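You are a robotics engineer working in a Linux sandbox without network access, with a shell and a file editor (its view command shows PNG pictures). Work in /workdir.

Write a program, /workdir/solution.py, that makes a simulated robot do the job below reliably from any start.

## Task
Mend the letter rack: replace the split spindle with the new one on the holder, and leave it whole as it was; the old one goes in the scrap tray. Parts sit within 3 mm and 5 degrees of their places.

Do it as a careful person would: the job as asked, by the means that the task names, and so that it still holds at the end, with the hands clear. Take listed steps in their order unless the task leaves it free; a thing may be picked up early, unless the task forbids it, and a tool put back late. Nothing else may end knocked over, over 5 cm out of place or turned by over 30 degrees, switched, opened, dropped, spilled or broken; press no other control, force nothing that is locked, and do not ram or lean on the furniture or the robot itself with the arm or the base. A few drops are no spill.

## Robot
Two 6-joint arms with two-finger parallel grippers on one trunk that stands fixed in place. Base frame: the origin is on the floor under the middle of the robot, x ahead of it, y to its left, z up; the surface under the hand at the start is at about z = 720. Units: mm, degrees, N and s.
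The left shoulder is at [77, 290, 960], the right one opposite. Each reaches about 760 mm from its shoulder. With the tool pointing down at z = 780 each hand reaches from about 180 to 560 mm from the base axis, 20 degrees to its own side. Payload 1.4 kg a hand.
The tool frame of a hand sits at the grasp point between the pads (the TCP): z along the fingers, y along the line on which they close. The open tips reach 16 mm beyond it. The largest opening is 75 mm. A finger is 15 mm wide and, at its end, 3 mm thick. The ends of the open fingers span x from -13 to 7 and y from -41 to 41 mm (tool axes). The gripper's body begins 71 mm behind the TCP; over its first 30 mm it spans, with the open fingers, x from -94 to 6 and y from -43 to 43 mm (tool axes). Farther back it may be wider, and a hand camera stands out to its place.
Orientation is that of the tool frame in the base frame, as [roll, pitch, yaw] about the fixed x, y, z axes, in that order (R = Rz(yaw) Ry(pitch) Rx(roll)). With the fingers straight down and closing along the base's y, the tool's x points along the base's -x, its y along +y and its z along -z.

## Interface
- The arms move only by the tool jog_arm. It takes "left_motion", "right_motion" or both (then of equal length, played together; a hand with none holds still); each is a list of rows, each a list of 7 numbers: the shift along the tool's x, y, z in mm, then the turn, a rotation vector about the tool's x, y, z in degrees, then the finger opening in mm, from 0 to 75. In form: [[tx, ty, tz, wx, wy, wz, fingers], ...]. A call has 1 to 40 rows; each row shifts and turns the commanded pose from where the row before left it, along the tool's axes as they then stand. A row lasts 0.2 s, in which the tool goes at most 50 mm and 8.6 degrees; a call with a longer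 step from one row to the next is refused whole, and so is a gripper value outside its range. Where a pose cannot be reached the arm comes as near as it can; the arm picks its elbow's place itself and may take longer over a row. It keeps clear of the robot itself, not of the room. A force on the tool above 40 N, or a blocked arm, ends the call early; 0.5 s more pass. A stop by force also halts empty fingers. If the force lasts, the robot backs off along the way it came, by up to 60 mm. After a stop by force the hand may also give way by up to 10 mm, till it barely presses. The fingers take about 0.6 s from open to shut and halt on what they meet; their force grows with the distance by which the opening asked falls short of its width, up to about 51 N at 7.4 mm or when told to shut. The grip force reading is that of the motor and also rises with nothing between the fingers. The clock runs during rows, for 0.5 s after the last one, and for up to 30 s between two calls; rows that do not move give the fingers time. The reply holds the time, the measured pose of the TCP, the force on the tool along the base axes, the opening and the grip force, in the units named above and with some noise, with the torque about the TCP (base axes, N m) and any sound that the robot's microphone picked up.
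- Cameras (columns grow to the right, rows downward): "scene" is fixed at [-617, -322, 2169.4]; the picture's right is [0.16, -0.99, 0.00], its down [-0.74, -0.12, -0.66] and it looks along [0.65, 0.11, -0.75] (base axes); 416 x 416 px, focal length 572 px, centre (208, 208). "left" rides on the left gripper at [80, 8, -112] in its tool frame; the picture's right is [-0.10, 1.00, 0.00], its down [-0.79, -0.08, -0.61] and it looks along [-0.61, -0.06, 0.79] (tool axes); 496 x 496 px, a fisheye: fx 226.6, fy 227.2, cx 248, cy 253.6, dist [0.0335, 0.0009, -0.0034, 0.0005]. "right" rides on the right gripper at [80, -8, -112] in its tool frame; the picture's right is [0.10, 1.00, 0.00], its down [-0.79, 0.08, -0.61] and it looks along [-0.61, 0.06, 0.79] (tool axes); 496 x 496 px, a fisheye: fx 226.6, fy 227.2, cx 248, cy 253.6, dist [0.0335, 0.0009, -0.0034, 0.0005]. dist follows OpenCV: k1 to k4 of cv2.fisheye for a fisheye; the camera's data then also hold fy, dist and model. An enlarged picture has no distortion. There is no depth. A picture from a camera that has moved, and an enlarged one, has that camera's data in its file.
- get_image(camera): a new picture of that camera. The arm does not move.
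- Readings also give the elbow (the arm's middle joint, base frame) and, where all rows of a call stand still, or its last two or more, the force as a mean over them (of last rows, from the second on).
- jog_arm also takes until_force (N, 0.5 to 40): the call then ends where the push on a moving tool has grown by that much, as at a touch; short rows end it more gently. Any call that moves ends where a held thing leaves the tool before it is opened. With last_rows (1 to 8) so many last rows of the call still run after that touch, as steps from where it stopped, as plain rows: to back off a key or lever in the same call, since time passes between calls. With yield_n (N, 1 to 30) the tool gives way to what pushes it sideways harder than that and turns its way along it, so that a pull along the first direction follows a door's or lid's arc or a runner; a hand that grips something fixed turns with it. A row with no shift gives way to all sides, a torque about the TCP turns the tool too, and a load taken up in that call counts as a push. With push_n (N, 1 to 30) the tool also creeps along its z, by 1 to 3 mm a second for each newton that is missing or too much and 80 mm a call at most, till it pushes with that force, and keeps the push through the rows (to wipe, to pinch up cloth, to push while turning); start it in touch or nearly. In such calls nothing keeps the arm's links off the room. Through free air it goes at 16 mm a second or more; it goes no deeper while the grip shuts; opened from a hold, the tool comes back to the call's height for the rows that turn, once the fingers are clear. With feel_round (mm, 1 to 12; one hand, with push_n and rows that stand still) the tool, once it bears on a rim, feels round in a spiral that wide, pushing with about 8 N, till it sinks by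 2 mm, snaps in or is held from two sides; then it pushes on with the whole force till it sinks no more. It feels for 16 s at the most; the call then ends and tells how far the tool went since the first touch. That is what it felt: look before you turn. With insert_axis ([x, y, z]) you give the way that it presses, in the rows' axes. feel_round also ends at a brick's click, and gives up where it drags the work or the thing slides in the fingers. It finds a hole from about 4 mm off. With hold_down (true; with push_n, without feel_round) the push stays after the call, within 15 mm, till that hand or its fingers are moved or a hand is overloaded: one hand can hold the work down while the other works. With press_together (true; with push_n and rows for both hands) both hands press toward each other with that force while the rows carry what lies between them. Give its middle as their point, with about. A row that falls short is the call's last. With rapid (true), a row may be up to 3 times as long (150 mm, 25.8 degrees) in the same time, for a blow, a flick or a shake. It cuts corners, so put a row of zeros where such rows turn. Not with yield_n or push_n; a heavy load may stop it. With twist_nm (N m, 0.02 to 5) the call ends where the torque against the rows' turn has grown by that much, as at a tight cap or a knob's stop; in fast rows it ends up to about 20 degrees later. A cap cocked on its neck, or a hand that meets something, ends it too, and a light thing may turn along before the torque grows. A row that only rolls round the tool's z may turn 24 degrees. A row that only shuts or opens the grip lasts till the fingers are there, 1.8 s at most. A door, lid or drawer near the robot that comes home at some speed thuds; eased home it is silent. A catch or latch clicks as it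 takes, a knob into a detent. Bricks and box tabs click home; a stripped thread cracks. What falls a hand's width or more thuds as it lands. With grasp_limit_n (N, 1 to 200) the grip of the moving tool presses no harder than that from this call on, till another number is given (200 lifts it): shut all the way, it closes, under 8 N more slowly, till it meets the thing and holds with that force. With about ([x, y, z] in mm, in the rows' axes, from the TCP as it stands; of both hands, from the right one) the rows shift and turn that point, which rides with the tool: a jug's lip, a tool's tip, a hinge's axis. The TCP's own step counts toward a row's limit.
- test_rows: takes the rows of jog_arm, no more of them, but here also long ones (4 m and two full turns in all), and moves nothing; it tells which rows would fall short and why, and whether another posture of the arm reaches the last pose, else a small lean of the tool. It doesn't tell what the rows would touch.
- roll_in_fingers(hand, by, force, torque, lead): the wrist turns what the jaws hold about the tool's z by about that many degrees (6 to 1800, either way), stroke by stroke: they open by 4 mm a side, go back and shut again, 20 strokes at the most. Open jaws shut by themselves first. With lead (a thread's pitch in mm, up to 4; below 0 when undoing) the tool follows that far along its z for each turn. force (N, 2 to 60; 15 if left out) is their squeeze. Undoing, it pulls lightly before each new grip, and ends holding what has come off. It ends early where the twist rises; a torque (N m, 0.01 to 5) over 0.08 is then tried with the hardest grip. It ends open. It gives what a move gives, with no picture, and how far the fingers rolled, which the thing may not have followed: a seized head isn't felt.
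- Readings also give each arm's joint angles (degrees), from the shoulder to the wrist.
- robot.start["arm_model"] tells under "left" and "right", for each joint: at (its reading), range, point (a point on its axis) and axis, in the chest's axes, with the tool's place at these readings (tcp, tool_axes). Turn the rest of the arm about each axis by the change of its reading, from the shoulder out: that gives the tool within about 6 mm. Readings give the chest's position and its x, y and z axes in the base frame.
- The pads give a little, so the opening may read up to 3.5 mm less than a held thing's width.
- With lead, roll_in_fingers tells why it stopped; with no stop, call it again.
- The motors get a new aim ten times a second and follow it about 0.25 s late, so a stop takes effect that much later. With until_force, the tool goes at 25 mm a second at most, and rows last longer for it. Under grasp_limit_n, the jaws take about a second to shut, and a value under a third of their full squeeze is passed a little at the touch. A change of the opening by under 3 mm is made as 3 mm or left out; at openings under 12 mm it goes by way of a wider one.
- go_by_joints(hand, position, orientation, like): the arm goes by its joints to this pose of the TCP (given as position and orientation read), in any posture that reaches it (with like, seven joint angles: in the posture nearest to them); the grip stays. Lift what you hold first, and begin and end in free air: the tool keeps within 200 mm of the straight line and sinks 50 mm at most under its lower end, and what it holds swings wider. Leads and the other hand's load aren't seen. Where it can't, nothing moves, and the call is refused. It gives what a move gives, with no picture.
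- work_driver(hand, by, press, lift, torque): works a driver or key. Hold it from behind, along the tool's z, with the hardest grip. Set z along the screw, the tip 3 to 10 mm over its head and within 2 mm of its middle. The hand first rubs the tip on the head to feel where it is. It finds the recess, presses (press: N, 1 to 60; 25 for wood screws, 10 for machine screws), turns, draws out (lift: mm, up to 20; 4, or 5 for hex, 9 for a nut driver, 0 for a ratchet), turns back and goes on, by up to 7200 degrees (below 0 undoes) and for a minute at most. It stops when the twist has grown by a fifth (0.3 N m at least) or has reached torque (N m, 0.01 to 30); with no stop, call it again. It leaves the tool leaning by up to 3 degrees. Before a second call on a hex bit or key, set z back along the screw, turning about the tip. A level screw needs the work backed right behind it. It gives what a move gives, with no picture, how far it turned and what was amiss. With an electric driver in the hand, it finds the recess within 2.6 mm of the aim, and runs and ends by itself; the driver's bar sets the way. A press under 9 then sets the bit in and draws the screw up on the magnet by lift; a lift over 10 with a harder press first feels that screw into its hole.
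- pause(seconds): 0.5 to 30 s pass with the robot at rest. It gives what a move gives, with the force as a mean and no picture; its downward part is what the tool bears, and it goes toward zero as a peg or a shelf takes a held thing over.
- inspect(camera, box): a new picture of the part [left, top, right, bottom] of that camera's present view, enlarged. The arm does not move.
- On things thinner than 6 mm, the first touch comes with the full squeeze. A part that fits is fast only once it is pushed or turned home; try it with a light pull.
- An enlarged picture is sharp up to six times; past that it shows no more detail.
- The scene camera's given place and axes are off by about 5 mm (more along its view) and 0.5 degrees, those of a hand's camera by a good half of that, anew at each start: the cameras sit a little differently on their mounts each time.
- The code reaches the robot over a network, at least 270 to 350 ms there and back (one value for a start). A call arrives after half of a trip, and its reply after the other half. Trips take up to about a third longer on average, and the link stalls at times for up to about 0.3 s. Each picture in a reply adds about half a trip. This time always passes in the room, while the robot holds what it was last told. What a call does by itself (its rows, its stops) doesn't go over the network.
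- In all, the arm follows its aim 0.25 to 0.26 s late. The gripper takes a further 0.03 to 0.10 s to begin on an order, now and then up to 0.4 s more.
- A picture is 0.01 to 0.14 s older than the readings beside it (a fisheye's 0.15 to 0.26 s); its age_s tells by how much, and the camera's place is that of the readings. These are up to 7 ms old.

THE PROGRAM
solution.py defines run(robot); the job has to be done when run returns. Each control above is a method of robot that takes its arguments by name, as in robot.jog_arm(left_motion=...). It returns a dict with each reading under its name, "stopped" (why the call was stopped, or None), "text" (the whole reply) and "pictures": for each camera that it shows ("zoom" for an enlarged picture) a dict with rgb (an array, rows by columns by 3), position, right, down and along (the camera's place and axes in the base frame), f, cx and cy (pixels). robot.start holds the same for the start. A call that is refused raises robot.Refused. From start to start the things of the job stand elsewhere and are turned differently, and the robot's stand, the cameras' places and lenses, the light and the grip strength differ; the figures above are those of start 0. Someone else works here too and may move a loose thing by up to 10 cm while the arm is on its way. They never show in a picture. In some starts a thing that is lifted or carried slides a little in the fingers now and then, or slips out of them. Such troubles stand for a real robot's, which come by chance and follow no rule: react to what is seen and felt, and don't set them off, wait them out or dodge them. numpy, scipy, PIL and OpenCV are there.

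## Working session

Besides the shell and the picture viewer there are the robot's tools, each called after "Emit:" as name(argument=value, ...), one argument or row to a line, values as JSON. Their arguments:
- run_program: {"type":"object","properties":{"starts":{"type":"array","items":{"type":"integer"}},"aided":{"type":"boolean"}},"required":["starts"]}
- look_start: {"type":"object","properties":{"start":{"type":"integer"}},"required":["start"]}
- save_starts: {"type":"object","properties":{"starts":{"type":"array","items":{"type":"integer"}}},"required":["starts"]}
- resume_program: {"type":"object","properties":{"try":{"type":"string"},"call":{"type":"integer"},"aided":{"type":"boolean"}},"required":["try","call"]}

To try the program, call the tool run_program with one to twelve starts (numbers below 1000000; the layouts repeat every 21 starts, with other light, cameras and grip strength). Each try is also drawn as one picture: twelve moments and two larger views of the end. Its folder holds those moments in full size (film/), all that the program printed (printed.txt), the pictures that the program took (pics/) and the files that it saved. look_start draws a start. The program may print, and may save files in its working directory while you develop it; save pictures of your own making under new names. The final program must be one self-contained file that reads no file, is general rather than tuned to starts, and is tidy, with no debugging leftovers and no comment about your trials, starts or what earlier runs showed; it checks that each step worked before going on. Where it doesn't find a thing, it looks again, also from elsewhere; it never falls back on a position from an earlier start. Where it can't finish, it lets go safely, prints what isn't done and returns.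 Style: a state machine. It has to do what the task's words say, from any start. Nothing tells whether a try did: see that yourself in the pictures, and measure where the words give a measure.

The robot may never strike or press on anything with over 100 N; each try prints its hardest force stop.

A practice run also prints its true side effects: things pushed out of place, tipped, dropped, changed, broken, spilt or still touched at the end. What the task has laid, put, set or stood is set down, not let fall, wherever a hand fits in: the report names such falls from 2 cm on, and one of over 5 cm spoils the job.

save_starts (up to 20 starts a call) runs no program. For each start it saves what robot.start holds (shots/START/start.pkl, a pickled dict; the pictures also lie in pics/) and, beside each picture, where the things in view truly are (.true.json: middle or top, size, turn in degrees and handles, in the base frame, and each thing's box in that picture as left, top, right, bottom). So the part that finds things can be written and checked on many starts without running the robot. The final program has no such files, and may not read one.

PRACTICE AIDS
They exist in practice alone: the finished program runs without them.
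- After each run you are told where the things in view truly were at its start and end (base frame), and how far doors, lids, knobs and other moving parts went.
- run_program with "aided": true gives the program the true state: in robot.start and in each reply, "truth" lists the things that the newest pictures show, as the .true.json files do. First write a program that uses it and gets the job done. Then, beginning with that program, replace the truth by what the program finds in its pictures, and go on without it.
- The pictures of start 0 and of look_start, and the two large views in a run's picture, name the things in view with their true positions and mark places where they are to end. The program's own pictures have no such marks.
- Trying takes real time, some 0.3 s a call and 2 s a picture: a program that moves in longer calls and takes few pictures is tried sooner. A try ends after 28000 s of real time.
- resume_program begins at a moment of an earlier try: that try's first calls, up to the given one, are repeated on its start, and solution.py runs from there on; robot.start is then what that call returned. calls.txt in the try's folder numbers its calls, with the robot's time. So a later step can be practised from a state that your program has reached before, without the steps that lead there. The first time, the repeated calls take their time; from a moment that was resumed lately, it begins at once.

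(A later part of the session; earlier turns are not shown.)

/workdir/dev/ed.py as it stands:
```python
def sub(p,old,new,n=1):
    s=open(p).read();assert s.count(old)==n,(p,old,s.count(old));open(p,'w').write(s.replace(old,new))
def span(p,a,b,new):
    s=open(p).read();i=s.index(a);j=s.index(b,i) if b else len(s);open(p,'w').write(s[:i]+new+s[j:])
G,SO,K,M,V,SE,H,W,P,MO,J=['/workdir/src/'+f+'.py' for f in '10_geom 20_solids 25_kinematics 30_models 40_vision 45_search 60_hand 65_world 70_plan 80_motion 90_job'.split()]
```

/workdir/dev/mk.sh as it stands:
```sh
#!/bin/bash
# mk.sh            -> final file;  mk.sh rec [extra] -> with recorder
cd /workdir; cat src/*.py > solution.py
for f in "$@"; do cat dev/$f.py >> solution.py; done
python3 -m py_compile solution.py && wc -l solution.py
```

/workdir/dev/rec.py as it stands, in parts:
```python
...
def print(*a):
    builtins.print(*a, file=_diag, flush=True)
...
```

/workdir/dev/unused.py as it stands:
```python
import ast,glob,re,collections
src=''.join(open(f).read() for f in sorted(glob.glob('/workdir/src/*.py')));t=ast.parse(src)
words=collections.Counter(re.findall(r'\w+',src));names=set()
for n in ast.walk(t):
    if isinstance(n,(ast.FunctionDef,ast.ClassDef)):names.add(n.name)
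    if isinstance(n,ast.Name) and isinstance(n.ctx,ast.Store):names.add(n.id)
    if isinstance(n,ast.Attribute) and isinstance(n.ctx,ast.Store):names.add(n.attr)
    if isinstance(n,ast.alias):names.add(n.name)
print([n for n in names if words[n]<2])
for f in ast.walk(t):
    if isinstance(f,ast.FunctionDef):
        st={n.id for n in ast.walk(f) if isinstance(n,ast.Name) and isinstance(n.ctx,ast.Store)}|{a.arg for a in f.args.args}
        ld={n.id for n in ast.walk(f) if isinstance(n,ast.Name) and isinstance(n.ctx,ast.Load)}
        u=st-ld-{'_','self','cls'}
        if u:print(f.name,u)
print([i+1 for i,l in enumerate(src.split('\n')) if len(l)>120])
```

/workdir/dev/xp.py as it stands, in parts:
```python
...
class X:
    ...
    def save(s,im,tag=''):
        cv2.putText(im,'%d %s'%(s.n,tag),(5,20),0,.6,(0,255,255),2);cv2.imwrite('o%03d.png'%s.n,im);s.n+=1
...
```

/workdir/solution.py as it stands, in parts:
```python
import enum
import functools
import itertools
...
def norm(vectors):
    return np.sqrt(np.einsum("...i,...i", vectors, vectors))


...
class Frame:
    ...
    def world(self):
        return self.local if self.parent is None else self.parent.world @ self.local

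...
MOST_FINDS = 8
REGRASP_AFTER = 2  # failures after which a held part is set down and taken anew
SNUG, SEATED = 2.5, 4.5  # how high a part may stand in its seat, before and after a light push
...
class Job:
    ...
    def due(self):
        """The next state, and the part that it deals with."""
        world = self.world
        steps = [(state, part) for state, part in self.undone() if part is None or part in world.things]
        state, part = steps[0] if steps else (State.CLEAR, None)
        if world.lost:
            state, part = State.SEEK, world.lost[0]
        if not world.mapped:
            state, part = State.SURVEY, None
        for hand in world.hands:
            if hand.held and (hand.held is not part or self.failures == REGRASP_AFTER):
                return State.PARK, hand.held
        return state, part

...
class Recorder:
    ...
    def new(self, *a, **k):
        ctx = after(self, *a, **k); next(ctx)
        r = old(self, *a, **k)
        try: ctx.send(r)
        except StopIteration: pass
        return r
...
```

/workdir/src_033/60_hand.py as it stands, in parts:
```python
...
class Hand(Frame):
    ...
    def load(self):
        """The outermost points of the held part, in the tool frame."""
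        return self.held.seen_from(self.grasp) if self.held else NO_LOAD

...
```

```bash
cd /workdir/dev; cat > t_120.py <<'EOF'
import pickle,numpy as np
st,L,sn=pickle.load(open('/workdir/runs/033_start120/log.pkl','rb'))
last=None
for n in list(range(400,446,1))+list(range(458,486))+list(range(546,566)):
    name,kw,r=L[n-1]
    f=[t for t in r.get('truth') or [] if t['name']=='ball finial' and t['centre'][0]>500]
    k=[t for t in r.get('truth') or [] if t['name'] in('letter rack','top rail')]
    s=str([(t['centre'],t['tilt']) for t in f+k])
    if s!=last:print(n,name,s,r.get('right_finger_gap'))
    last=s
EOF
python3 t_120.py; grep "#40[4-9] look\|#41[0-9] look\|#44[0-9] look\|#53[0-9] look" ../runs/033_start120/diag.txt | cut -c1-200
```

```text
400 jog_arm [([474.0, -68.0, 772.0], 0), ([489.0, -44.0, 804.0], 0)] 19.2
407 jog_arm [([550.0, -83.0, 869.0], 3), ([474.0, -68.0, 772.0], 0), ([489.0, -44.0, 804.0], 0)] 19.2
409 jog_arm [([553.0, -82.0, 849.0], 7), ([474.0, -68.0, 772.0], 0), ([489.0, -44.0, 804.0], 0)] 19.2
412 jog_arm [([553.0, -81.0, 849.0], 6), ([474.0, -68.0, 772.0], 0), ([489.0, -44.0, 804.0], 0)] 19.2
413 jog_arm [([552.0, -82.0, 848.0], 6), ([474.0, -68.0, 772.0], 0), ([489.0, -44.0, 804.0], 0)] 19.2
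414 jog_arm [([551.0, -82.0, 845.0], 6), ([474.0, -68.0, 772.0], 0), ([489.0, -44.0, 804.0], 0)] 19.2
415 jog_arm [([552.0, -82.0, 845.0], 6), ([474.0, -68.0, 772.0], 0), ([489.0, -44.0, 804.0], 0)] 19.2
416 jog_arm [([552.0, -81.0, 844.0], 6), ([474.0, -68.0, 772.0], 0), ([489.0, -44.0, 804.0], 0)] 19.2
417 jog_arm [([553.0, -81.0, 841.0], 6), ([474.0, -68.0, 772.0], 0), ([489.0, -44.0, 804.0], 0)] 19.2
418 jog_arm [([552.0, -81.0, 838.0], 6), ([474.0, -68.0, 772.0], 0), ([489.0, -44.0, 804.0], 0)] 19.2
419 jog_arm [([551.0, -82.0, 835.0], 6), ([474.0, -68.0, 772.0], 0), ([489.0, -44.0, 804.0], 0)] 19.2
420 jog_arm [([552.0, -81.0, 835.0], 6), ([474.0, -68.0, 772.0], 0), ([489.0, -44.0, 804.0], 0)] 19.2
421 jog_arm [([552.0, -81.0, 831.0], 6), ([474.0, -68.0, 772.0], 0), ([489.0, -44.0, 804.0], 0)] 19.2
423 jog_arm [([551.0, -82.0, 829.0], 6), ([474.0, -68.0, 772.0], 0), ([489.0, -44.0, 804.0], 0)] 19.2
424 jog_arm [([551.0, -82.0, 825.0], 6), ([474.0, -68.0, 772.0], 0), ([489.0, -44.0, 804.0], 0)] 19.2
428 jog_arm [([551.0, -82.0, 824.0], 6), ([474.0, -68.0, 772.0], 0), ([489.0, -44.0, 804.0], 0)] 19.2
429 jog_arm [([551.0, -82.0, 823.0], 6), ([474.0, -68.0, 772.0], 0), ([489.0, -44.0, 804.0], 0)] 19.2
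431 jog_arm [([551.0, -82.0, 823.0], 5), ([474.0, -68.0, 772.0], 0), ([489.0, -44.0, 804.0], 0)] 19.2
432 jog_arm [([551.0, -82.0, 823.0], 6), ([474.0, -68.0, 772.0], 0), ([489.0, -44.0, 804.0], 0)] 19.2
434 jog_arm [([551.0, -82.0, 823.0], 6), ([474.0, -68.0, 772.0], 0), ([489.0, -44.0, 804.0], 1)] 19.2
438 jog_arm [([552.0, -82.0, 823.0], 6), ([474.0, -68.0, 772.0], 0), ([489.0, -44.0, 804.0], 0)] 19.2
442 jog_arm [([544.0, -84.0, 854.0], 6), ([474.0, -68.0, 772.0], 0), ([489.0, -44.0, 804.0], 0)] 19.2
443 jog_arm [([551.0, -80.0, 866.0], 8), ([474.0, -68.0, 772.0], 0), ([489.0, -44.0, 804.0], 0)] 19.2
444 get_image [([550.0, -78.0, 866.0], 8), ([474.0, -68.0, 772.0], 0), ([489.0, -44.0, 804.0], 0)] None
445 jog_arm [([552.0, -78.0, 852.0], 9), ([474.0, -68.0, 772.0], 0), ([489.0, -44.0, 804.0], 0)] 19.2
458 jog_arm [([552.0, -83.0, 831.0], 8), ([474.0, -68.0, 772.0], 0), ([489.0, -44.0, 804.0], 0)] 19.2
462 jog_arm [([550.0, -83.0, 825.0], 7), ([473.0, -68.0, 772.0], 0), ([488.0, -44.0, 804.0], 0)] 19.2
465 jog_arm [([550.0, -83.0, 825.0], 8), ([473.0, -68.0, 772.0], 0), ([488.0, -44.0, 804.0], 0)] 19.2
467 jog_arm [([550.0, -83.0, 825.0], 8), ([474.0, -68.0, 772.0], 0), ([488.0, -44.0, 804.0], 0)] 19.2
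468 jog_arm [([550.0, -83.0, 825.0], 8), ([474.0, -68.0, 772.0], 0), ([489.0, -44.0, 804.0], 0)] 19.2
472 jog_arm [([550.0, -83.0, 824.0], 7), ([474.0, -68.0, 772.0], 0), ([489.0, -44.0, 804.0], 0)] 19.2
473 jog_arm [([550.0, -83.0, 824.0], 7), ([474.0, -68.0, 772.0], 0), ([488.0, -44.0, 804.0], 0)] 19.2
475 jog_arm [([550.0, -83.0, 823.0], 6), ([474.0, -68.0, 772.0], 0), ([488.0, -44.0, 804.0], 0)] 19.2
476 jog_arm [([550.0, -83.0, 823.0], 6), ([473.0, -68.0, 772.0], 0), ([488.0, -45.0, 804.0], 2)] 19.2
480 jog_arm [([551.0, -83.0, 823.0], 6), ([474.0, -69.0, 772.0], 0), ([489.0, -45.0, 804.0], 0)] 19.2
481 pause [([551.0, -83.0, 823.0], 6), ([474.0, -69.0, 772.0], 0), ([489.0, -45.0, 804.0], 1)] 19.2
484 jog_arm [([544.0, -86.0, 856.0], 4), ([473.0, -69.0, 772.0], 0), ([488.0, -45.0, 804.0], 0)] 19.2
485 jog_arm [([473.0, -69.0, 772.0], 0), ([488.0, -45.0, 804.0], 0)] 19.2
546 jog_arm [([552.0, -84.0, 833.0], 3), ([473.0, -69.0, 772.0], 0), ([488.0, -45.0, 804.0], 0)] 19.6
547 jog_arm [([552.0, -84.0, 831.0], 3), ([473.0, -69.0, 772.0], 0), ([488.0, -45.0, 804.0], 0)] 19.6
548 jog_arm [([552.0, -84.0, 830.0], 3), ([473.0, -69.0, 772.0], 0), ([488.0, -45.0, 804.0], 0)] 19.6
550 jog_arm [([551.0, -84.0, 830.0], 3), ([473.0, -69.0, 772.0], 0), ([488.0, -45.0, 804.0], 0)] 19.6
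551 jog_arm [([550.0, -84.0, 825.0], 2), ([473.0, -69.0, 772.0], 0), ([488.0, -45.0, 804.0], 0)] 19.6
553 jog_arm [([551.0, -84.0, 825.0], 2), ([473.0, -69.0, 772.0], 0), ([488.0, -45.0, 804.0], 0)] 19.6
554 jog_arm [([551.0, -84.0, 825.0], 3), ([473.0, -69.0, 772.0], 0), ([488.0, -45.0, 804.0], 0)] 19.6
559 jog_arm [([551.0, -84.0, 824.0], 3), ([473.0, -69.0, 772.0], 0), ([488.0, -45.0, 804.0], 0)] 19.6
560 jog_arm [([551.0, -84.0, 823.0], 4), ([473.0, -69.0, 772.0], 0), ([488.0, -45.0, 804.0], 0)] 19.6
561 jog_arm [([551.0, -84.0, 823.0], 3), ([473.0, -69.0, 772.0], 0), ([488.0, -45.0, 804.0], 0)] 19.6
562 jog_arm [([551.0, -83.0, 823.0], 0), ([473.0, -69.0, 772.0], 0), ([488.0, -45.0, 804.0], 0)] 36.6
    #404 look rz d[ 0.1 -0.7  0.3] e[ 1.2 -0.3  0.2 -0.7  1.3 -3.3] rac0.9 new0.6 fin0.8 spi0.6 spi0.6 held 92/111 grip [ 0.7 -0.4  0.9] [-0.1 -0.1  0. ]
    #408 look r d[-2.8  0.1 -1.3] e[ 1.2 -0.4  0.4 -0.4  1.  -3.2] rac0.7 hol0.8 tra0.8 rai0.7 fin0.8 spl0.2 held 25/28 grip [ 0.8 -0.5  1.1] [-0.   0.1  0. ]
    #411 look rz d[ 0.1 -0.7 -0.6] e[ 1.1 -0.4  0.5 -0.4  0.8 -3.2] rac0.8 hol0.8 tra0.8 rai0.9 fin0.8 fin0.7 spl0.3 spi0.8 held 90/114 grip [ 0.4 -1.4  1.7] [ 1.2 -2.1  0.2]
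    #444 look r d[-0.7  1.7  0.4] e[ 1.3 -0.4  0.5 -0.4  0.9 -3.2] rac0.7 hol0.8 tra0.9 rai0.7 fin0.5 spl0.2 held 19/31 grip [ 0.5 -1.8  1.9] [ 1.5 -2.7  0.2]
    #447 look rz d[-0.6  1.  -0. ] e[ 1.4 -0.4  0.6 -0.5  0.9 -3.2] rac0.8 hol0.8 tra0.8 rai0.9 fin0.8 fin0.7 spl0.2 spi0.8 held 100/119 grip [ 0.2 -1.9  1.9] [ 1.9 -3.   0.3]
    #532 look rz d[ 0.3  0.  -0.9] e[ 1.1 -0.4  0.6 -0.9  0.8 -3.4] rac0.8 hol0.8 rai0.8 fin0.8 held 89/113 grip [-0.3  0.4 -0. ] [-0.1 -0.8  0. ]
    #535 look r d[-2.5  2.6  1.3] e[ 1.5 -0.6  0.6 -0.6  0.9 -3.1] rac0.9 hol0.9 tra0.8 rai0.7 fin0.7 spl0.2 held 26/32 grip [-0.1  0.4  0.2] [-0.1 -1.   0. ]
    #538 look rz d[-0.3 -0.1 -0.7] e[ 1.6 -0.5  0.6 -0.6  1.  -3.1] rac0.7 hol0.9 tra0.8 rai0.9 fin0.8 spl0.2 held 104/119 grip [-0.3  0.   0.3] [ 0.7 -0.2  0.2]
```

```bash
cd /workdir/dev; cat > e_1.py <<'EOF'
from ed import *
sub(J,"REGRASP_AFTER = 2  # failures after which a held part is set down and taken anew","REGRASP_EVERY = 2  # after every so many failures, a held part is set down and taken anew")
sub(J,'''        for hand in world.hands:
            if hand.held and (hand.held is not part or self.failures == REGRASP_AFTER):
''','''        regrasp = self.failures > 0 and self.failures % REGRASP_EVERY == 0
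        for hand in world.hands:
            if hand.held and (hand.held is not part or regrasp):
''')
sub(G,'import enum\n','''"""Mends a letter rack: replaces its split spindle with the new one from the holder.

The two finials are pulled off while the other hand holds the rack down, and are parked on the table with the
top rail. The split spindle is laid in the scrap tray, the new one is set in its place, the rail goes back, and
each finial is pressed on till it clicks.

The things are found, and the hands' readings corrected, by fitting models of their shapes to the pictures of
the hand cameras. Job, at the end of the file, is the state machine: it takes each next state from where the
parts have been seen to be, so that a part that slips or is moved is sought and taken up again.
"""

import enum
''')
EOF
python3 e_1.py; rm e_1.py; python3 unused.py; cd ..; bash dev/mk.sh; head -24 solution.py; tail -8 solution.py; grep -n -i "open(\|pickle\|truth\|debug\|start [0-9]\|trial\|TODO\|/workdir" solution.py; grep -n "#" solution.py | grep -v "# ---" | cut -c1-170; rm -rf src_034; cp -r src src_034; cp solution.py /workdir/solution_034.py.bak
```

```text
['pull_finial', 'lift_rail', 'fit_spindle', 'fit_rail', 'fit_finial', 'numpy', 'check']
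[]
2256 solution.py
"""Mends a letter rack: replaces its split spindle with the new one from the holder.

The two finials are pulled off while the other hand holds the rack down, and are parked on the table with the
top rail. The split spindle is laid in the scrap tray, the new one is set in its place, the rail goes back, and
each finial is pressed on till it clicks.

The things are found, and the hands' readings corrected, by fitting models of their shapes to the pictures of
the hand cameras. Job, at the end of the file, is the state machine: it takes each next state from where the
parts have been seen to be, so that a part that slips or is moved is sought and taken up again.
"""

import enum
import functools
import itertools
import re

import cv2
import numpy as np
from scipy.spatial import ConvexHull
from scipy.spatial.distance import cdist
from scipy.spatial.transform import Rotation

# ----------------------------------------------------------------------------
# Poses: 4 x 4 matrices, millimetres and degrees
        self.motion.straight(hand, raised(hand.world, 35 if host else 25))
        self.confirm(hand, [part], apply(part.world, part.cloud))


def run(robot):
    Job(robot).run()


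24:# Poses: 4 x 4 matrices, millimetres and degrees
148:# Solids, for seeing and for keeping clear
282:# The arms' kinematics
287:STIFFNESS = np.array([80, 80, 80, 10, 10, 10]) * 1e3 * np.pi / 180  # N mm per degree
288:MOST_LEAD, MOST_SWING = 20.0, 225.0  # degrees by which a joint's aim may lead it, and mm for the tool's aim
372:# The things of the job. The rack's origin is on the table under its middle
373:# spindle, with x along the rail and y towards the back board.
395:# How far a thing may be off from where it is taken to be: mm along and degrees about x, y and z.
559:# The robot's own shape
562:# A finger's sections: z, the x of its back, and the y of its inner and outer face.
602:# Seeing: colours, and fitting the solids' outlines to pictures
605:# Colour, then mean and spread of its tones. Most colours are the warmer the deeper they lie in the shade.
974:# A hand: where it truly is, what it holds and what it has been told
981:# Where the left hand overlooks the table from: x, y and azimuth. The right hand mirrors it.
985:# Spheres round an arm, as blends of its elbow, two wrist joints and wrist motor, with their radii.
1096:# What the robot knows of the table and the things on it
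1100:DOUBTFUL, SEEN, SURE, SHARP = 0.3, 0.5, 0.65, 0.75  # confirmed shares of an outline
1442:# Planning: which hand goes where, how it is turned, and by which way
1447:FLOOR = TABLE_Z - 3  # the fingertips may brush the table
1448:HANDY_X, HANDY_REACH = 230.0, 520.0  # a part is easy to take beyond this x, and up to so far from a shoulder
1449:HOLDS = (55.5, 47, 27, 18.5, -10)  # places on the rail, between its holes, at which to press it down
1728:# Moving the soft arms
1731:LASTING_LEAD = 55.0  # mm by which a command may lead its hand when a call ends
1732:OVERSHOOT = 12.0  # mm by which a hand goes on below its goal while it meets nothing
1884:# The job, as a state machine
1892:REGRASP_EVERY = 2  # after every so many failures, a held part is set down and taken anew
1893:SNUG, SEATED = 2.5, 4.5  # how high a part may stand in its seat, before and after a light push
1896:# Points from above which to look: round the rack, in its frame, and all over the table.
1965:    # The states
2110:    # Their steps
```

Emit:
run_program(
  starts=[1000,1001,1002,1003,1004,1005,1006,1007,1008,1009,1010,1011],
)

```text
start 1000: the program ran to its end; ended at 766 s after 486 calls; force stops 0; side effects: none; picture: runs/034_start1000/film.png
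truly, at the start (base frame, mm): letter rack middle [455.0, 9.0, 772.0], turned -85.0 degrees; spindle middle [424.0, 43.0, 768.0], turned -85.0 degrees; spindle middle [622.0, -148.0, 772.0], turned -22.0 degrees; spindle middle [430.0, -31.0, 768.0], turned -85.0 degrees; top rail middle [427.0, 6.0, 804.0], turned -85.0 degrees; ball finial middle [421.0, 80.0, 823.0], turned -85.0 degrees; ball finial middle [434.0, -68.0, 823.0], turned -85.0 degrees; split spindle middle [427.0, 6.0, 768.0], turned -85.0 degrees; tray top [318.0, 205.0, 724.0], turned -45.0 degrees; scrap tray middle [318.0, 205.0, 731.0], turned -45.0 degrees; letter rack leaflet middle [581.0, 289.0, 853.0], turned -29.0 degrees; holder middle [622.0, -148.0, 731.0], turned -22.0 degrees
truly, at the end (base frame, mm): letter rack middle [455.0, 9.0, 772.0], turned -85.0 degrees; spindle middle [424.0, 43.0, 768.0], turned -85.0 degrees; spindle middle [427.0, 7.0, 768.0], turned 20.0 degrees; spindle middle [430.0, -31.0, 768.0], turned -85.0 degrees; top rail middle [427.0, 7.0, 804.0], turned -85.0 degrees; ball finial middle [421.0, 80.0, 823.0], turned -84.0 degrees; ball finial middle [433.0, -67.0, 823.0], turned -85.0 degrees; split spindle middle [340.0, 198.0, 731.0], turned 140.0 degrees; tray top [321.0, 206.0, 724.0], turned -45.0 degrees; scrap tray middle [321.0, 206.0, 731.0], turned -45.0 degrees; letter rack leaflet middle [581.0, 289.0, 853.0], turned -29.0 degrees
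SURVEY 
PULL_FINIAL finial
PARK finial
PULL_FINIAL finial
PARK finial
LIFT_RAIL rail
PARK rail
SCRAP split spindle
FIT_SPINDLE new spindle
FIT_RAIL rail
FIT_FINIAL finial
FIT_FINIAL finial
CHECK 
The letter rack is mended.

start 1001: the program ran to its end; ended at 766 s after 514 calls; force stops 0; side effects: none; picture: runs/034_start1001/film.png
truly, at the start (base frame, mm): letter rack middle [502.0, -52.0, 772.0], turned -73.0 degrees; spindle middle [464.0, -25.0, 768.0], turned -73.0 degrees; spindle middle [503.0, -251.0, 772.0], turned -147.0 degrees; spindle middle [486.0, -95.0, 768.0], turned -73.0 degrees; top rail middle [475.0, -60.0, 804.0], turned -73.0 degrees; ball finial middle [453.0, 11.0, 823.0], turned -73.0 degrees; ball finial middle [497.0, -131.0, 823.0], turned -73.0 degrees; split spindle middle [475.0, -60.0, 768.0], turned -73.0 degrees; tray top [687.0, 151.0, 724.0], turned -34.0 degrees; holder middle [503.0, -251.0, 731.0], turned -147.0 degrees; scrap tray middle [687.0, 151.0, 731.0], turned -34.0 degrees
truly, at the end (base frame, mm): letter rack middle [502.0, -51.0, 772.0], turned -72.0 degrees; spindle middle [464.0, -24.0, 768.0], turned -72.0 degrees; spindle middle [476.0, -60.0, 768.0], turned 137.0 degrees; spindle middle [486.0, -95.0, 768.0], turned -72.0 degrees; top rail middle [475.0, -59.0, 804.0], turned -73.0 degrees; ball finial middle [453.0, 11.0, 823.0], turned 63.0 degrees; ball finial middle [498.0, -130.0, 823.0], turned -74.0 degrees; split spindle middle [673.0, 171.0, 731.0], turned 144.0 degrees; tray top [689.0, 152.0, 724.0], turned -35.0 degrees; holder middle [502.0, -252.0, 731.0], turned -147.0 degrees
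SURVEY 
PULL_FINIAL finial
PARK finial
PULL_FINIAL finial
PARK finial
LIFT_RAIL rail
PARK rail
SCRAP split spindle
FIT_SPINDLE new spindle
FIT_RAIL rail
FIT_FINIAL finial
FIT_FINIAL finial
CHECK 
The letter rack is mended.

start 1002: the program ran to its end; ended at 922 s after 577 calls; force stops 0; side effects: none; picture: runs/034_start1002/film.png
truly, at the start (base frame, mm): letter rack middle [473.0, -68.0, 772.0], turned 149.0 degrees; spindle middle [519.0, -64.0, 768.0], turned 149.0 degrees; spindle middle [451.0, -281.0, 772.0], turned -113.0 degrees; spindle middle [456.0, -25.0, 768.0], turned 149.0 degrees; top rail middle [488.0, -44.0, 804.0], turned 149.0 degrees; ball finial middle [551.0, -83.0, 823.0], turned 149.0 degrees; ball finial middle [425.0, -6.0, 823.0], turned 149.0 degrees; split spindle middle [488.0, -44.0, 768.0], turned 149.0 degrees; tray top [629.0, 106.0, 724.0], turned -135.0 degrees; holder middle [451.0, -281.0, 731.0], turned -113.0 degrees; scrap tray middle [629.0, 106.0, 731.0], turned -135.0 degrees
truly, at the end (base frame, mm): letter rack middle [472.0, -69.0, 772.0], turned 149.0 degrees; spindle middle [518.0, -64.0, 768.0], turned 148.0 degrees; spindle middle [486.0, -45.0, 768.0], turned -61.0 degrees; spindle middle [455.0, -26.0, 768.0], turned 149.0 degrees; top rail middle [487.0, -45.0, 804.0], turned 149.0 degrees; ball finial middle [550.0, -83.0, 823.0], turned -1.0 degrees; ball finial middle [423.0, -7.0, 823.0], turned -135.0 degrees; split spindle middle [642.0, 127.0, 731.0], turned 123.0 degrees; tray top [630.0, 106.0, 724.0], turned -135.0 degrees; holder middle [451.0, -281.0, 731.0], turned -113.0 degrees
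SURVEY 
PULL_FINIAL finial
PARK finial
PULL_FINIAL finial
PARK finial
LIFT_RAIL rail
PARK rail
SCRAP split spindle
FIT_SPINDLE new spindle
FIT_RAIL rail
  trouble: the rail has moved
FIT_RAIL rail
  trouble: the rail cannot be brought to its place as it is held
FIT_RAIL rail
FIT_FINIAL finial
FIT_FINIAL finial
CHECK 
The letter rack is mended.

start 1003: the program ran to its end; ended at 808 s after 506 calls; force stops 0; side effects: none; picture: runs/034_start1003/film.png
truly, at the start (base frame, mm): letter rack middle [489.0, -120.0, 772.0], turned -89.0 degrees; spindle middle [461.0, -83.0, 768.0], turned -89.0 degrees; spindle middle [622.0, -127.0, 772.0], turned -130.0 degrees; spindle middle [462.0, -157.0, 768.0], turned -89.0 degrees; top rail middle [461.0, -120.0, 804.0], turned -89.0 degrees; ball finial middle [460.0, -46.0, 823.0], turned -89.0 degrees; ball finial middle [462.0, -194.0, 823.0], turned -89.0 degrees; split spindle middle [461.0, -120.0, 768.0], turned -89.0 degrees; tray top [558.0, 193.0, 724.0], turned -158.0 degrees; scrap tray middle [558.0, 193.0, 731.0], turned -158.0 degrees; holder middle [622.0, -127.0, 731.0], turned -130.0 degrees
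truly, at the end (base frame, mm): letter rack middle [490.0, -119.0, 772.0], turned -89.0 degrees; spindle middle [461.0, -82.0, 768.0], turned -90.0 degrees; spindle middle [462.0, -119.0, 768.0], turned -165.0 degrees; spindle middle [462.0, -156.0, 768.0], turned -89.0 degrees; top rail middle [462.0, -120.0, 804.0], turned -90.0 degrees; ball finial middle [461.0, -45.0, 823.0], turned 47.0 degrees; ball finial middle [462.0, -193.0, 823.0], turned -89.0 degrees; split spindle middle [576.0, 209.0, 731.0], turned 139.0 degrees; tray top [559.0, 193.0, 724.0], turned -158.0 degrees; scrap tray middle [559.0, 193.0, 731.0], turned -158.0 degrees
SURVEY 
PULL_FINIAL finial
PARK finial
PULL_FINIAL finial
PARK finial
LIFT_RAIL rail
PARK rail
SCRAP split spindle
FIT_SPINDLE new spindle
FIT_RAIL rail
FIT_FINIAL finial
FIT_FINIAL finial
CHECK 
The letter rack is mended.

start 1004: the program ran to its end; ended at 923 s after 527 calls; force stops 0; side effects: none; picture: runs/034_start1004/film.png
truly, at the start (base frame, mm): letter rack middle [530.0, 127.0, 772.0], turned -121.0 degrees; spindle middle [525.0, 174.0, 768.0], turned -121.0 degrees; spindle middle [520.0, -218.0, 772.0], turned -169.0 degrees; spindle middle [487.0, 110.0, 768.0], turned -121.0 degrees; top rail middle [506.0, 142.0, 804.0], turned -121.0 degrees; ball finial middle [544.0, 205.0, 823.0], turned -121.0 degrees; ball finial middle [468.0, 78.0, 823.0], turned -121.0 degrees; split spindle middle [506.0, 142.0, 768.0], turned -121.0 degrees; tray top [624.0, -57.0, 724.0], turned 66.0 degrees; holder middle [520.0, -218.0, 731.0], turned -169.0 degrees; scrap tray middle [624.0, -57.0, 731.0], turned 66.0 degrees
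truly, at the end (base frame, mm): letter rack middle [531.0, 126.0, 772.0], turned -121.0 degrees; spindle middle [526.0, 172.0, 768.0], turned -121.0 degrees; spindle middle [507.0, 141.0, 768.0], turned -61.0 degrees; spindle middle [487.0, 109.0, 768.0], turned -105.0 degrees; top rail middle [507.0, 141.0, 804.0], turned -121.0 degrees; ball finial middle [544.0, 204.0, 823.0], turned -121.0 degrees; ball finial middle [469.0, 77.0, 823.0], turned -91.0 degrees; split spindle middle [623.0, -80.0, 731.0], turned -137.0 degrees; tray top [626.0, -57.0, 724.0], turned 66.0 degrees; holder middle [521.0, -218.0, 731.0], turned -169.0 degrees
SURVEY 
PULL_FINIAL finial
PARK finial
PULL_FINIAL finial
PARK finial
LIFT_RAIL rail
PARK rail
SCRAP split spindle
FIT_SPINDLE new spindle
FIT_RAIL rail
FIT_FINIAL finial
FIT_FINIAL finial
  trouble: the finial has moved
FIT_FINIAL finial
CHECK 
The letter rack is mended.

start 1005: the program ran to its end; ended at 798 s after 528 calls; force stops 0; side effects: none; picture: runs/034_start1005/film.png
truly, at the start (base frame, mm): letter rack middle [506.0, 172.0, 772.0], turned -98.0 degrees; spindle middle [484.0, 213.0, 768.0], turned -98.0 degrees; spindle middle [649.0, -179.0, 772.0], turned -115.0 degrees; spindle middle [473.0, 140.0, 768.0], turned -98.0 degrees; top rail middle [479.0, 176.0, 804.0], turned -98.0 degrees; ball finial middle [489.0, 250.0, 823.0], turned -98.0 degrees; ball finial middle [468.0, 103.0, 823.0], turned -98.0 degrees; split spindle middle [479.0, 176.0, 768.0], turned -98.0 degrees; tray top [694.0, -27.0, 724.0], turned 51.0 degrees
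truly, at the end (base frame, mm): letter rack middle [507.0, 172.0, 772.0], turned -98.0 degrees; spindle middle [484.0, 213.0, 768.0], turned -98.0 degrees; spindle middle [479.0, 176.0, 768.0], turned -23.0 degrees; spindle middle [474.0, 139.0, 768.0], turned -96.0 degrees; top rail middle [479.0, 176.0, 804.0], turned -98.0 degrees; ball finial middle [489.0, 249.0, 823.0], turned -98.0 degrees; ball finial middle [468.0, 103.0, 823.0], turned -98.0 degrees; split spindle middle [677.0, -45.0, 731.0], turned -140.0 degrees; tray top [695.0, -28.0, 724.0], turned 51.0 degrees
SURVEY 
PULL_FINIAL finial
PARK finial
PULL_FINIAL finial
PARK finial
LIFT_RAIL rail
PARK rail
SCRAP split spindle
FIT_SPINDLE new spindle
FIT_RAIL rail
FIT_FINIAL finial
FIT_FINIAL finial
CHECK 
The letter rack is mended.

start 1006: the program ran to its end; ended at 909 s after 551 calls; force stops 0; side effects: none; picture: runs/034_start1006/film.png
truly, at the start (base frame, mm): letter rack middle [438.0, 56.0, 772.0], turned 4.0 degrees; spindle middle [403.0, 26.0, 768.0], turned 4.0 degrees; spindle middle [577.0, -191.0, 772.0], turned -54.0 degrees; spindle middle [477.0, 30.0, 768.0], turned 4.0 degrees; top rail middle [440.0, 28.0, 804.0], turned 4.0 degrees; ball finial middle [366.0, 23.0, 823.0], turned 4.0 degrees; ball finial middle [514.0, 33.0, 823.0], turned 4.0 degrees; split spindle middle [440.0, 28.0, 768.0], turned 4.0 degrees; tray top [318.0, 205.0, 724.0], turned -45.0 degrees; scrap tray middle [318.0, 205.0, 731.0], turned -45.0 degrees; holder middle [577.0, -191.0, 731.0], turned -54.0 degrees; letter rack leaflet middle [698.0, 183.0, 853.0], turned -54.0 degrees
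truly, at the end (base frame, mm): letter rack middle [439.0, 57.0, 772.0], turned 3.0 degrees; spindle middle [403.0, 27.0, 768.0], turned 3.0 degrees; spindle middle [440.0, 29.0, 768.0], turned -42.0 degrees; spindle middle [477.0, 31.0, 768.0], turned 3.0 degrees; top rail middle [441.0, 29.0, 804.0], turned 3.0 degrees; ball finial middle [366.0, 25.0, 823.0], turned 5.0 degrees; ball finial middle [514.0, 33.0, 823.0], turned -132.0 degrees; split spindle middle [329.0, 183.0, 731.0], turned 20.0 degrees; tray top [320.0, 201.0, 724.0], turned -45.0 degrees; scrap tray middle [320.0, 201.0, 731.0], turned -45.0 degrees; holder middle [577.0, -191.0, 731.0], turned -54.0 degrees
SURVEY 
PULL_FINIAL finial
PARK finial
PULL_FINIAL finial
PARK finial
LIFT_RAIL rail
PARK rail
SCRAP split spindle
FIT_SPINDLE new spindle
  trouble: the holder has moved
FIT_SPINDLE new spindle
FIT_RAIL rail
FIT_FINIAL finial
FIT_FINIAL finial
CHECK 
The letter rack is mended.

start 1007: the program ran to its end; ended at 769 s after 501 calls; force stops 0; side effects: none; picture: runs/034_start1007/film.png
truly, at the start (base frame, mm): letter rack middle [506.0, 154.0, 772.0], turned -98.0 degrees; spindle middle [484.0, 194.0, 768.0], turned -98.0 degrees; spindle middle [619.0, -71.0, 772.0], turned -79.0 degrees; spindle middle [473.0, 121.0, 768.0], turned -98.0 degrees; top rail middle [478.0, 158.0, 804.0], turned -98.0 degrees; ball finial middle [489.0, 231.0, 823.0], turned -98.0 degrees; ball finial middle [468.0, 85.0, 823.0], turned -98.0 degrees; split spindle middle [478.0, 158.0, 768.0], turned -98.0 degrees; tray top [520.0, 370.0, 724.0], turned -90.0 degrees; scrap tray middle [520.0, 370.0, 731.0], turned -90.0 degrees; holder middle [619.0, -71.0, 731.0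], turned -79.0 degrees
truly, at the end (base frame, mm): letter rack middle [506.0, 153.0, 772.0], turned -99.0 degrees; spindle middle [484.0, 194.0, 768.0], turned -99.0 degrees; spindle middle [478.0, 158.0, 768.0], turned -83.0 degrees; spindle middle [473.0, 120.0, 768.0], turned -98.0 degrees; top rail middle [478.0, 158.0, 804.0], turned -99.0 degrees; ball finial middle [489.0, 230.0, 823.0], turned -99.0 degrees; ball finial middle [467.0, 84.0, 823.0], turned -99.0 degrees; split spindle middle [528.0, 351.0, 731.0], turned 20.0 degrees; tray top [521.0, 369.0, 724.0], turned -90.0 degrees; scrap tray middle [521.0, 369.0, 731.0], turned -90.0 degrees
SURVEY 
PULL_FINIAL finial
PARK finial
PULL_FINIAL finial
PARK finial
LIFT_RAIL rail
PARK rail
SCRAP split spindle
FIT_SPINDLE new spindle
FIT_RAIL rail
FIT_FINIAL finial
FIT_FINIAL finial
CHECK 
The letter rack is mended.

start 1008: the program ran to its end; ended at 791 s after 480 calls; force stops 0; side effects: none; picture: runs/034_start1008/film.png
truly, at the start (base frame, mm): letter rack middle [334.0, -5.0, 772.0], turned -102.0 degrees; spindle middle [314.0, 37.0, 768.0], turned -102.0 degrees; spindle middle [370.0, -326.0, 772.0], turned -113.0 degrees; spindle middle [299.0, -35.0, 768.0], turned -102.0 degrees; top rail middle [306.0, 1.0, 804.0], turned -102.0 degrees; ball finial middle [321.0, 73.0, 823.0], turned -102.0 degrees; ball finial middle [291.0, -72.0, 823.0], turned -102.0 degrees; split spindle middle [306.0, 1.0, 768.0], turned -102.0 degrees; tray top [629.0, 106.0, 724.0], turned -135.0 degrees; holder middle [370.0, -326.0, 731.0], turned -113.0 degrees; letter rack leaflet middle [587.0, -391.0, 853.0], turned -127.0 degrees
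truly, at the end (base frame, mm): letter rack middle [333.0, -4.0, 772.0], turned -102.0 degrees; spindle middle [313.0, 38.0, 768.0], turned -108.0 degrees; spindle middle [306.0, 2.0, 768.0], turned -72.0 degrees; spindle middle [298.0, -35.0, 768.0], turned -102.0 degrees; top rail middle [306.0, 2.0, 804.0], turned -102.0 degrees; ball finial middle [321.0, 74.0, 823.0], turned -102.0 degrees; ball finial middle [290.0, -71.0, 823.0], turned -88.0 degrees; split spindle middle [638.0, 128.0, 731.0], turned -43.0 degrees; tray top [630.0, 106.0, 724.0], turned -135.0 degrees; holder middle [369.0, -325.0, 731.0], turned -113.0 degrees; letter rack leaflet middle [587.0, -391.0, 853.0], turned -127.0 degrees
SURVEY 
PULL_FINIAL finial
PARK finial
PULL_FINIAL finial
PARK finial
LIFT_RAIL rail
PARK rail
SCRAP split spindle
FIT_SPINDLE new spindle
FIT_RAIL rail
FIT_FINIAL finial
FIT_FINIAL finial
CHECK 
The letter rack is mended.

start 1009: the program ran to its end; ended at 789 s after 512 calls; force stops 0; side effects: none; picture: runs/034_start1009/film.png
truly, at the start (base frame, mm): letter rack middle [546.0, -193.0, 772.0], turned -161.0 degrees; spindle middle [572.0, -155.0, 768.0], turned -161.0 degrees; spindle middle [529.0, -335.0, 772.0], turned -103.0 degrees; spindle middle [502.0, -179.0, 768.0], turned -161.0 degrees; top rail middle [537.0, -167.0, 804.0], turned -161.0 degrees; ball finial middle [607.0, -143.0, 823.0], turned -161.0 degrees; ball finial middle [467.0, -191.0, 823.0], turned -161.0 degrees; split spindle middle [537.0, -167.0, 768.0], turned -161.0 degrees; tray top [471.0, 80.0, 724.0], turned -161.0 degrees; scrap tray middle [471.0, 80.0, 731.0], turned -161.0 degrees; holder middle [529.0, -335.0, 731.0], turned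 -103.0 degrees
truly, at the end (base frame, mm): letter rack middle [547.0, -192.0, 772.0], turned -161.0 degrees; spindle middle [573.0, -153.0, 768.0], turned -161.0 degrees; spindle middle [538.0, -165.0, 768.0], turned 19.0 degrees; spindle middle [503.0, -177.0, 768.0], turned -161.0 degrees; top rail middle [538.0, -166.0, 804.0], turned -161.0 degrees; ball finial middle [608.0, -141.0, 823.0], turned 95.0 degrees; ball finial middle [468.0, -190.0, 823.0], turned -145.0 degrees; split spindle middle [471.0, 73.0, 731.0], turned 62.0 degrees; tray top [472.0, 80.0, 724.0], turned -160.0 degrees; holder middle [528.0, -335.0, 731.0], turned -103.0 degrees; scrap tray middle [472.0, 80.0, 731.0], turned -160.0 degrees
SURVEY 
PULL_FINIAL finial
PARK finial
PULL_FINIAL finial
PARK finial
LIFT_RAIL rail
PARK rail
SCRAP split spindle
FIT_SPINDLE new spindle
FIT_RAIL rail
FIT_FINIAL finial
FIT_FINIAL finial
CHECK 
The letter rack is mended.

start 1010: the program ran to its end; ended at 801 s after 487 calls; force stops 0; side effects: none; picture: runs/034_start1010/film.png
truly, at the start (base frame, mm): letter rack middle [398.0, -11.0, 772.0], turned -47.0 degrees; spindle middle [353.0, -3.0, 768.0], turned -47.0 degrees; spindle middle [603.0, -70.0, 772.0], turned -6.0 degrees; spindle middle [403.0, -57.0, 768.0], turned -47.0 degrees; top rail middle [378.0, -30.0, 804.0], turned -47.0 degrees; ball finial middle [327.0, 24.0, 823.0], turned -47.0 degrees; ball finial middle [428.0, -84.0, 823.0], turned -47.0 degrees; split spindle middle [378.0, -30.0, 768.0], turned -47.0 degrees; tray top [520.0, 166.0, 724.0], turned -16.0 degrees; scrap tray middle [520.0, 166.0, 731.0], turned -16.0 degrees; holder middle [603.0, -70.0, 731.0], turned -6.0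 degrees
truly, at the end (base frame, mm): letter rack middle [397.0, -9.0, 772.0], turned -47.0 degrees; spindle middle [352.0, -2.0, 768.0], turned -50.0 degrees; spindle middle [377.0, -28.0, 768.0], turned -46.0 degrees; spindle middle [402.0, -55.0, 768.0], turned -47.0 degrees; top rail middle [377.0, -29.0, 804.0], turned -47.0 degrees; ball finial middle [326.0, 26.0, 823.0], turned -46.0 degrees; ball finial middle [428.0, -82.0, 823.0], turned -46.0 degrees; split spindle middle [546.0, 165.0, 731.0], turned -45.0 degrees; tray top [522.0, 166.0, 724.0], turned -16.0 degrees; scrap tray middle [522.0, 166.0, 731.0], turned -16.0 degrees
SURVEY 
PULL_FINIAL finial
PARK finial
  trouble: the finial slipped out
SEEK finial
PULL_FINIAL finial
PARK finial
LIFT_RAIL rail
PARK rail
SCRAP split spindle
FIT_SPINDLE new spindle
FIT_RAIL rail
FIT_FINIAL finial
FIT_FINIAL finial
CHECK 
The letter rack is mended.

start 1011: the program ran to its end; ended at 775 s after 498 calls; force stops 0; side effects: none; picture: runs/034_start1011/film.png
truly, at the start (base frame, mm): letter rack middle [483.0, -5.0, 772.0], turned -78.0 degrees; spindle middle [448.0, 25.0, 768.0], turned -78.0 degrees; spindle middle [596.0, -152.0, 772.0], turned -25.0 degrees; spindle middle [464.0, -47.0, 768.0], turned -78.0 degrees; top rail middle [456.0, -11.0, 804.0], turned -78.0 degrees; ball finial middle [440.0, 61.0, 823.0], turned -78.0 degrees; ball finial middle [471.0, -84.0, 823.0], turned -78.0 degrees; split spindle middle [456.0, -11.0, 768.0], turned -78.0 degrees; tray top [389.0, 205.0, 724.0], turned -45.0 degrees; scrap tray middle [389.0, 205.0, 731.0], turned -45.0 degrees; holder middle [596.0, -152.0, 731.0], turned -25.0 degrees
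truly, at the end (base frame, mm): letter rack middle [483.0, -6.0, 772.0], turned -78.0 degrees; spindle middle [448.0, 25.0, 768.0], turned -78.0 degrees; spindle middle [456.0, -11.0, 768.0], turned -18.0 degrees; spindle middle [464.0, -48.0, 768.0], turned -78.0 degrees; top rail middle [456.0, -12.0, 804.0], turned -78.0 degrees; ball finial middle [440.0, 61.0, 823.0], turned -78.0 degrees; ball finial middle [471.0, -84.0, 823.0], turned -75.0 degrees; split spindle middle [412.0, 186.0, 731.0], turned 17.0 degrees; tray top [392.0, 202.0, 724.0], turned -45.0 degrees; scrap tray middle [392.0, 202.0, 731.0], turned -45.0 degrees
SURVEY 
PULL_FINIAL finial
PARK finial
PULL_FINIAL finial
PARK finial
LIFT_RAIL rail
PARK rail
SCRAP split spindle
FIT_SPINDLE new spindle
FIT_RAIL rail
FIT_FINIAL finial
FIT_FINIAL finial
CHECK 
The letter rack is mended.
```

```bash
cd /workdir
cmp solution.py runs/034_start1011/solution.py && echo "solution.py is the file that was run"
cat > dev/t_034.py <<'EOF'
"true end positions of run 034, as reported: rack (x, y, yaw), 3 spindles, rail (x, y, z, yaw), 2 finials, split, tray (x, y, yaw)"
import numpy as np
E={1000:((455,9,-85),[(424,43,768),(427,7,768),(430,-31,768)],(427,7,804,-85),[(421,80,823),(433,-67,823)],(340,198,731),(321,206,-45)),
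1001:((502,-51,-72),[(464,-24,768),(476,-60,768),(486,-95,768)],(475,-59,804,-73),[(453,11,823),(498,-130,823)],(673,171,731),(689,152,-35)),
1002:((472,-69,149),[(518,-64,768),(486,-45,768),(455,-26,768)],(487,-45,804,149),[(550,-83,823),(423,-7,823)],(642,127,731),(630,106,-135)),
1003:((490,-119,-89),[(461,-82,768),(462,-119,768),(462,-156,768)],(462,-120,804,-90),[(461,-45,823),(462,-193,823)],(576,209,731),(559,193,-158)),
1004:((531,126,-121),[(526,172,768),(507,141,768),(487,109,768)],(507,141,804,-121),[(544,204,823),(469,77,823)],(623,-80,731),(626,-57,66)),
1005:((507,172,-98),[(484,213,768),(479,176,768),(474,139,768)],(479,176,804,-98),[(489,249,823),(468,103,823)],(677,-45,731),(695,-28,51)),
1006:((439,57,3),[(403,27,768),(440,29,768),(477,31,768)],(441,29,804,3),[(366,25,823),(514,33,823)],(329,183,731),(320,201,-45)),
1007:((506,153,-99),[(484,194,768),(478,158,768),(473,120,768)],(478,158,804,-99),[(489,230,823),(467,84,823)],(528,351,731),(521,369,-90)),
1008:((333,-4,-102),[(313,38,768),(306,2,768),(298,-35,768)],(306,2,804,-102),[(321,74,823),(290,-71,823)],(638,128,731),(630,106,-135)),
1009:((547,-192,-161),[(573,-153,768),(538,-165,768),(503,-177,768)],(538,-166,804,-161),[(608,-141,823),(468,-190,823)],(471,73,731),(472,80,-160)),
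1010:((397,-9,-47),[(352,-2,768),(377,-28,768),(402,-55,768)],(377,-29,804,-47),[(326,26,823),(428,-82,823)],(546,165,731),(522,166,-16)),
1011:((483,-6,-78),[(448,25,768),(456,-11,768),(464,-48,768)],(456,-12,804,-78),[(440,61,823),(471,-84,823)],(412,186,731),(392,202,-45))}
def local(p,o):
    a=np.radians(o[2]);d=np.subtract(p[:2],o[:2]);return np.array([d@[np.cos(a),np.sin(a)],d@[-np.sin(a),np.cos(a)],p[2]-720])
for s,(rack,sp,rail,fin,split,tray) in E.items():
    goals=[(-37,48),(0,48),(37,48),(0,84),(-74,103),(74,103)]
    off=[np.linalg.norm(local(p,rack)-[x,-28.25,z]) for p,(x,z) in zip([*sp,rail,*fin],goals)]
    print(s,'worst part %.1f mm'%max(off),'rail yaw',(rail[3]-rack[2]+180)%360-180,'split in tray frame',local(split,tray).round())
EOF
python3 dev/t_034.py
python3 - <<'EOF'
from PIL import Image,ImageDraw
import glob
out=Image.new('RGB',(4*400,3*400))
for k,s in enumerate(range(1000,1012)):
    f=sorted(glob.glob(f'/workdir/runs/034_start{s}/film/*'))
    if k==0:print([x.split('/')[-1] for x in f])
    im=Image.open(f'/workdir/runs/034_start{s}/film.png').crop((120,600,520,1000));ImageDraw.Draw(im).text((4,4),str(s),fill='white');out.paste(im,(k%4*400,k//4*400))
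out.save('/workdir/view/ends_034.png')
EOF
```

```text
solution.py is the file that was run
1000 worst part 0.7 mm rail yaw 0 split in tray frame [19.  8. 11.]
1001 worst part 0.9 mm rail yaw -1 split in tray frame [-24.   6.  11.]
1002 worst part 0.6 mm rail yaw 0 split in tray frame [-23.  -6.  11.]
1003 worst part 1.2 mm rail yaw -1 split in tray frame [-22.  -8.  11.]
1004 worst part 0.9 mm rail yaw 0 split in tray frame [-22.  -7.  11.]
1005 worst part 0.8 mm rail yaw 0 split in tray frame [-25.   3.  11.]
1006 worst part 0.6 mm rail yaw 0 split in tray frame [19. -6. 11.]
1007 worst part 1.1 mm rail yaw 0 split in tray frame [18.  7. 11.]
1008 worst part 0.8 mm rail yaw 0 split in tray frame [-21. -10.  11.]
1009 worst part 0.7 mm rail yaw 0 split in tray frame [ 3.  6. 11.]
1010 worst part 1.3 mm rail yaw 0 split in tray frame [23.  6. 11.]
1011 worst part 1.1 mm rail yaw 0 split in tray frame [25.  3. 11.]
['00_0s.png', '01_28s.png', '02_73s.png', '03_100s.png', '04_144s.png', '05_184s.png', '06_259s.png', '07_323s.png', '08_445s.png', '09_553s.png', '10_719s.png', '11_766s.png']
```

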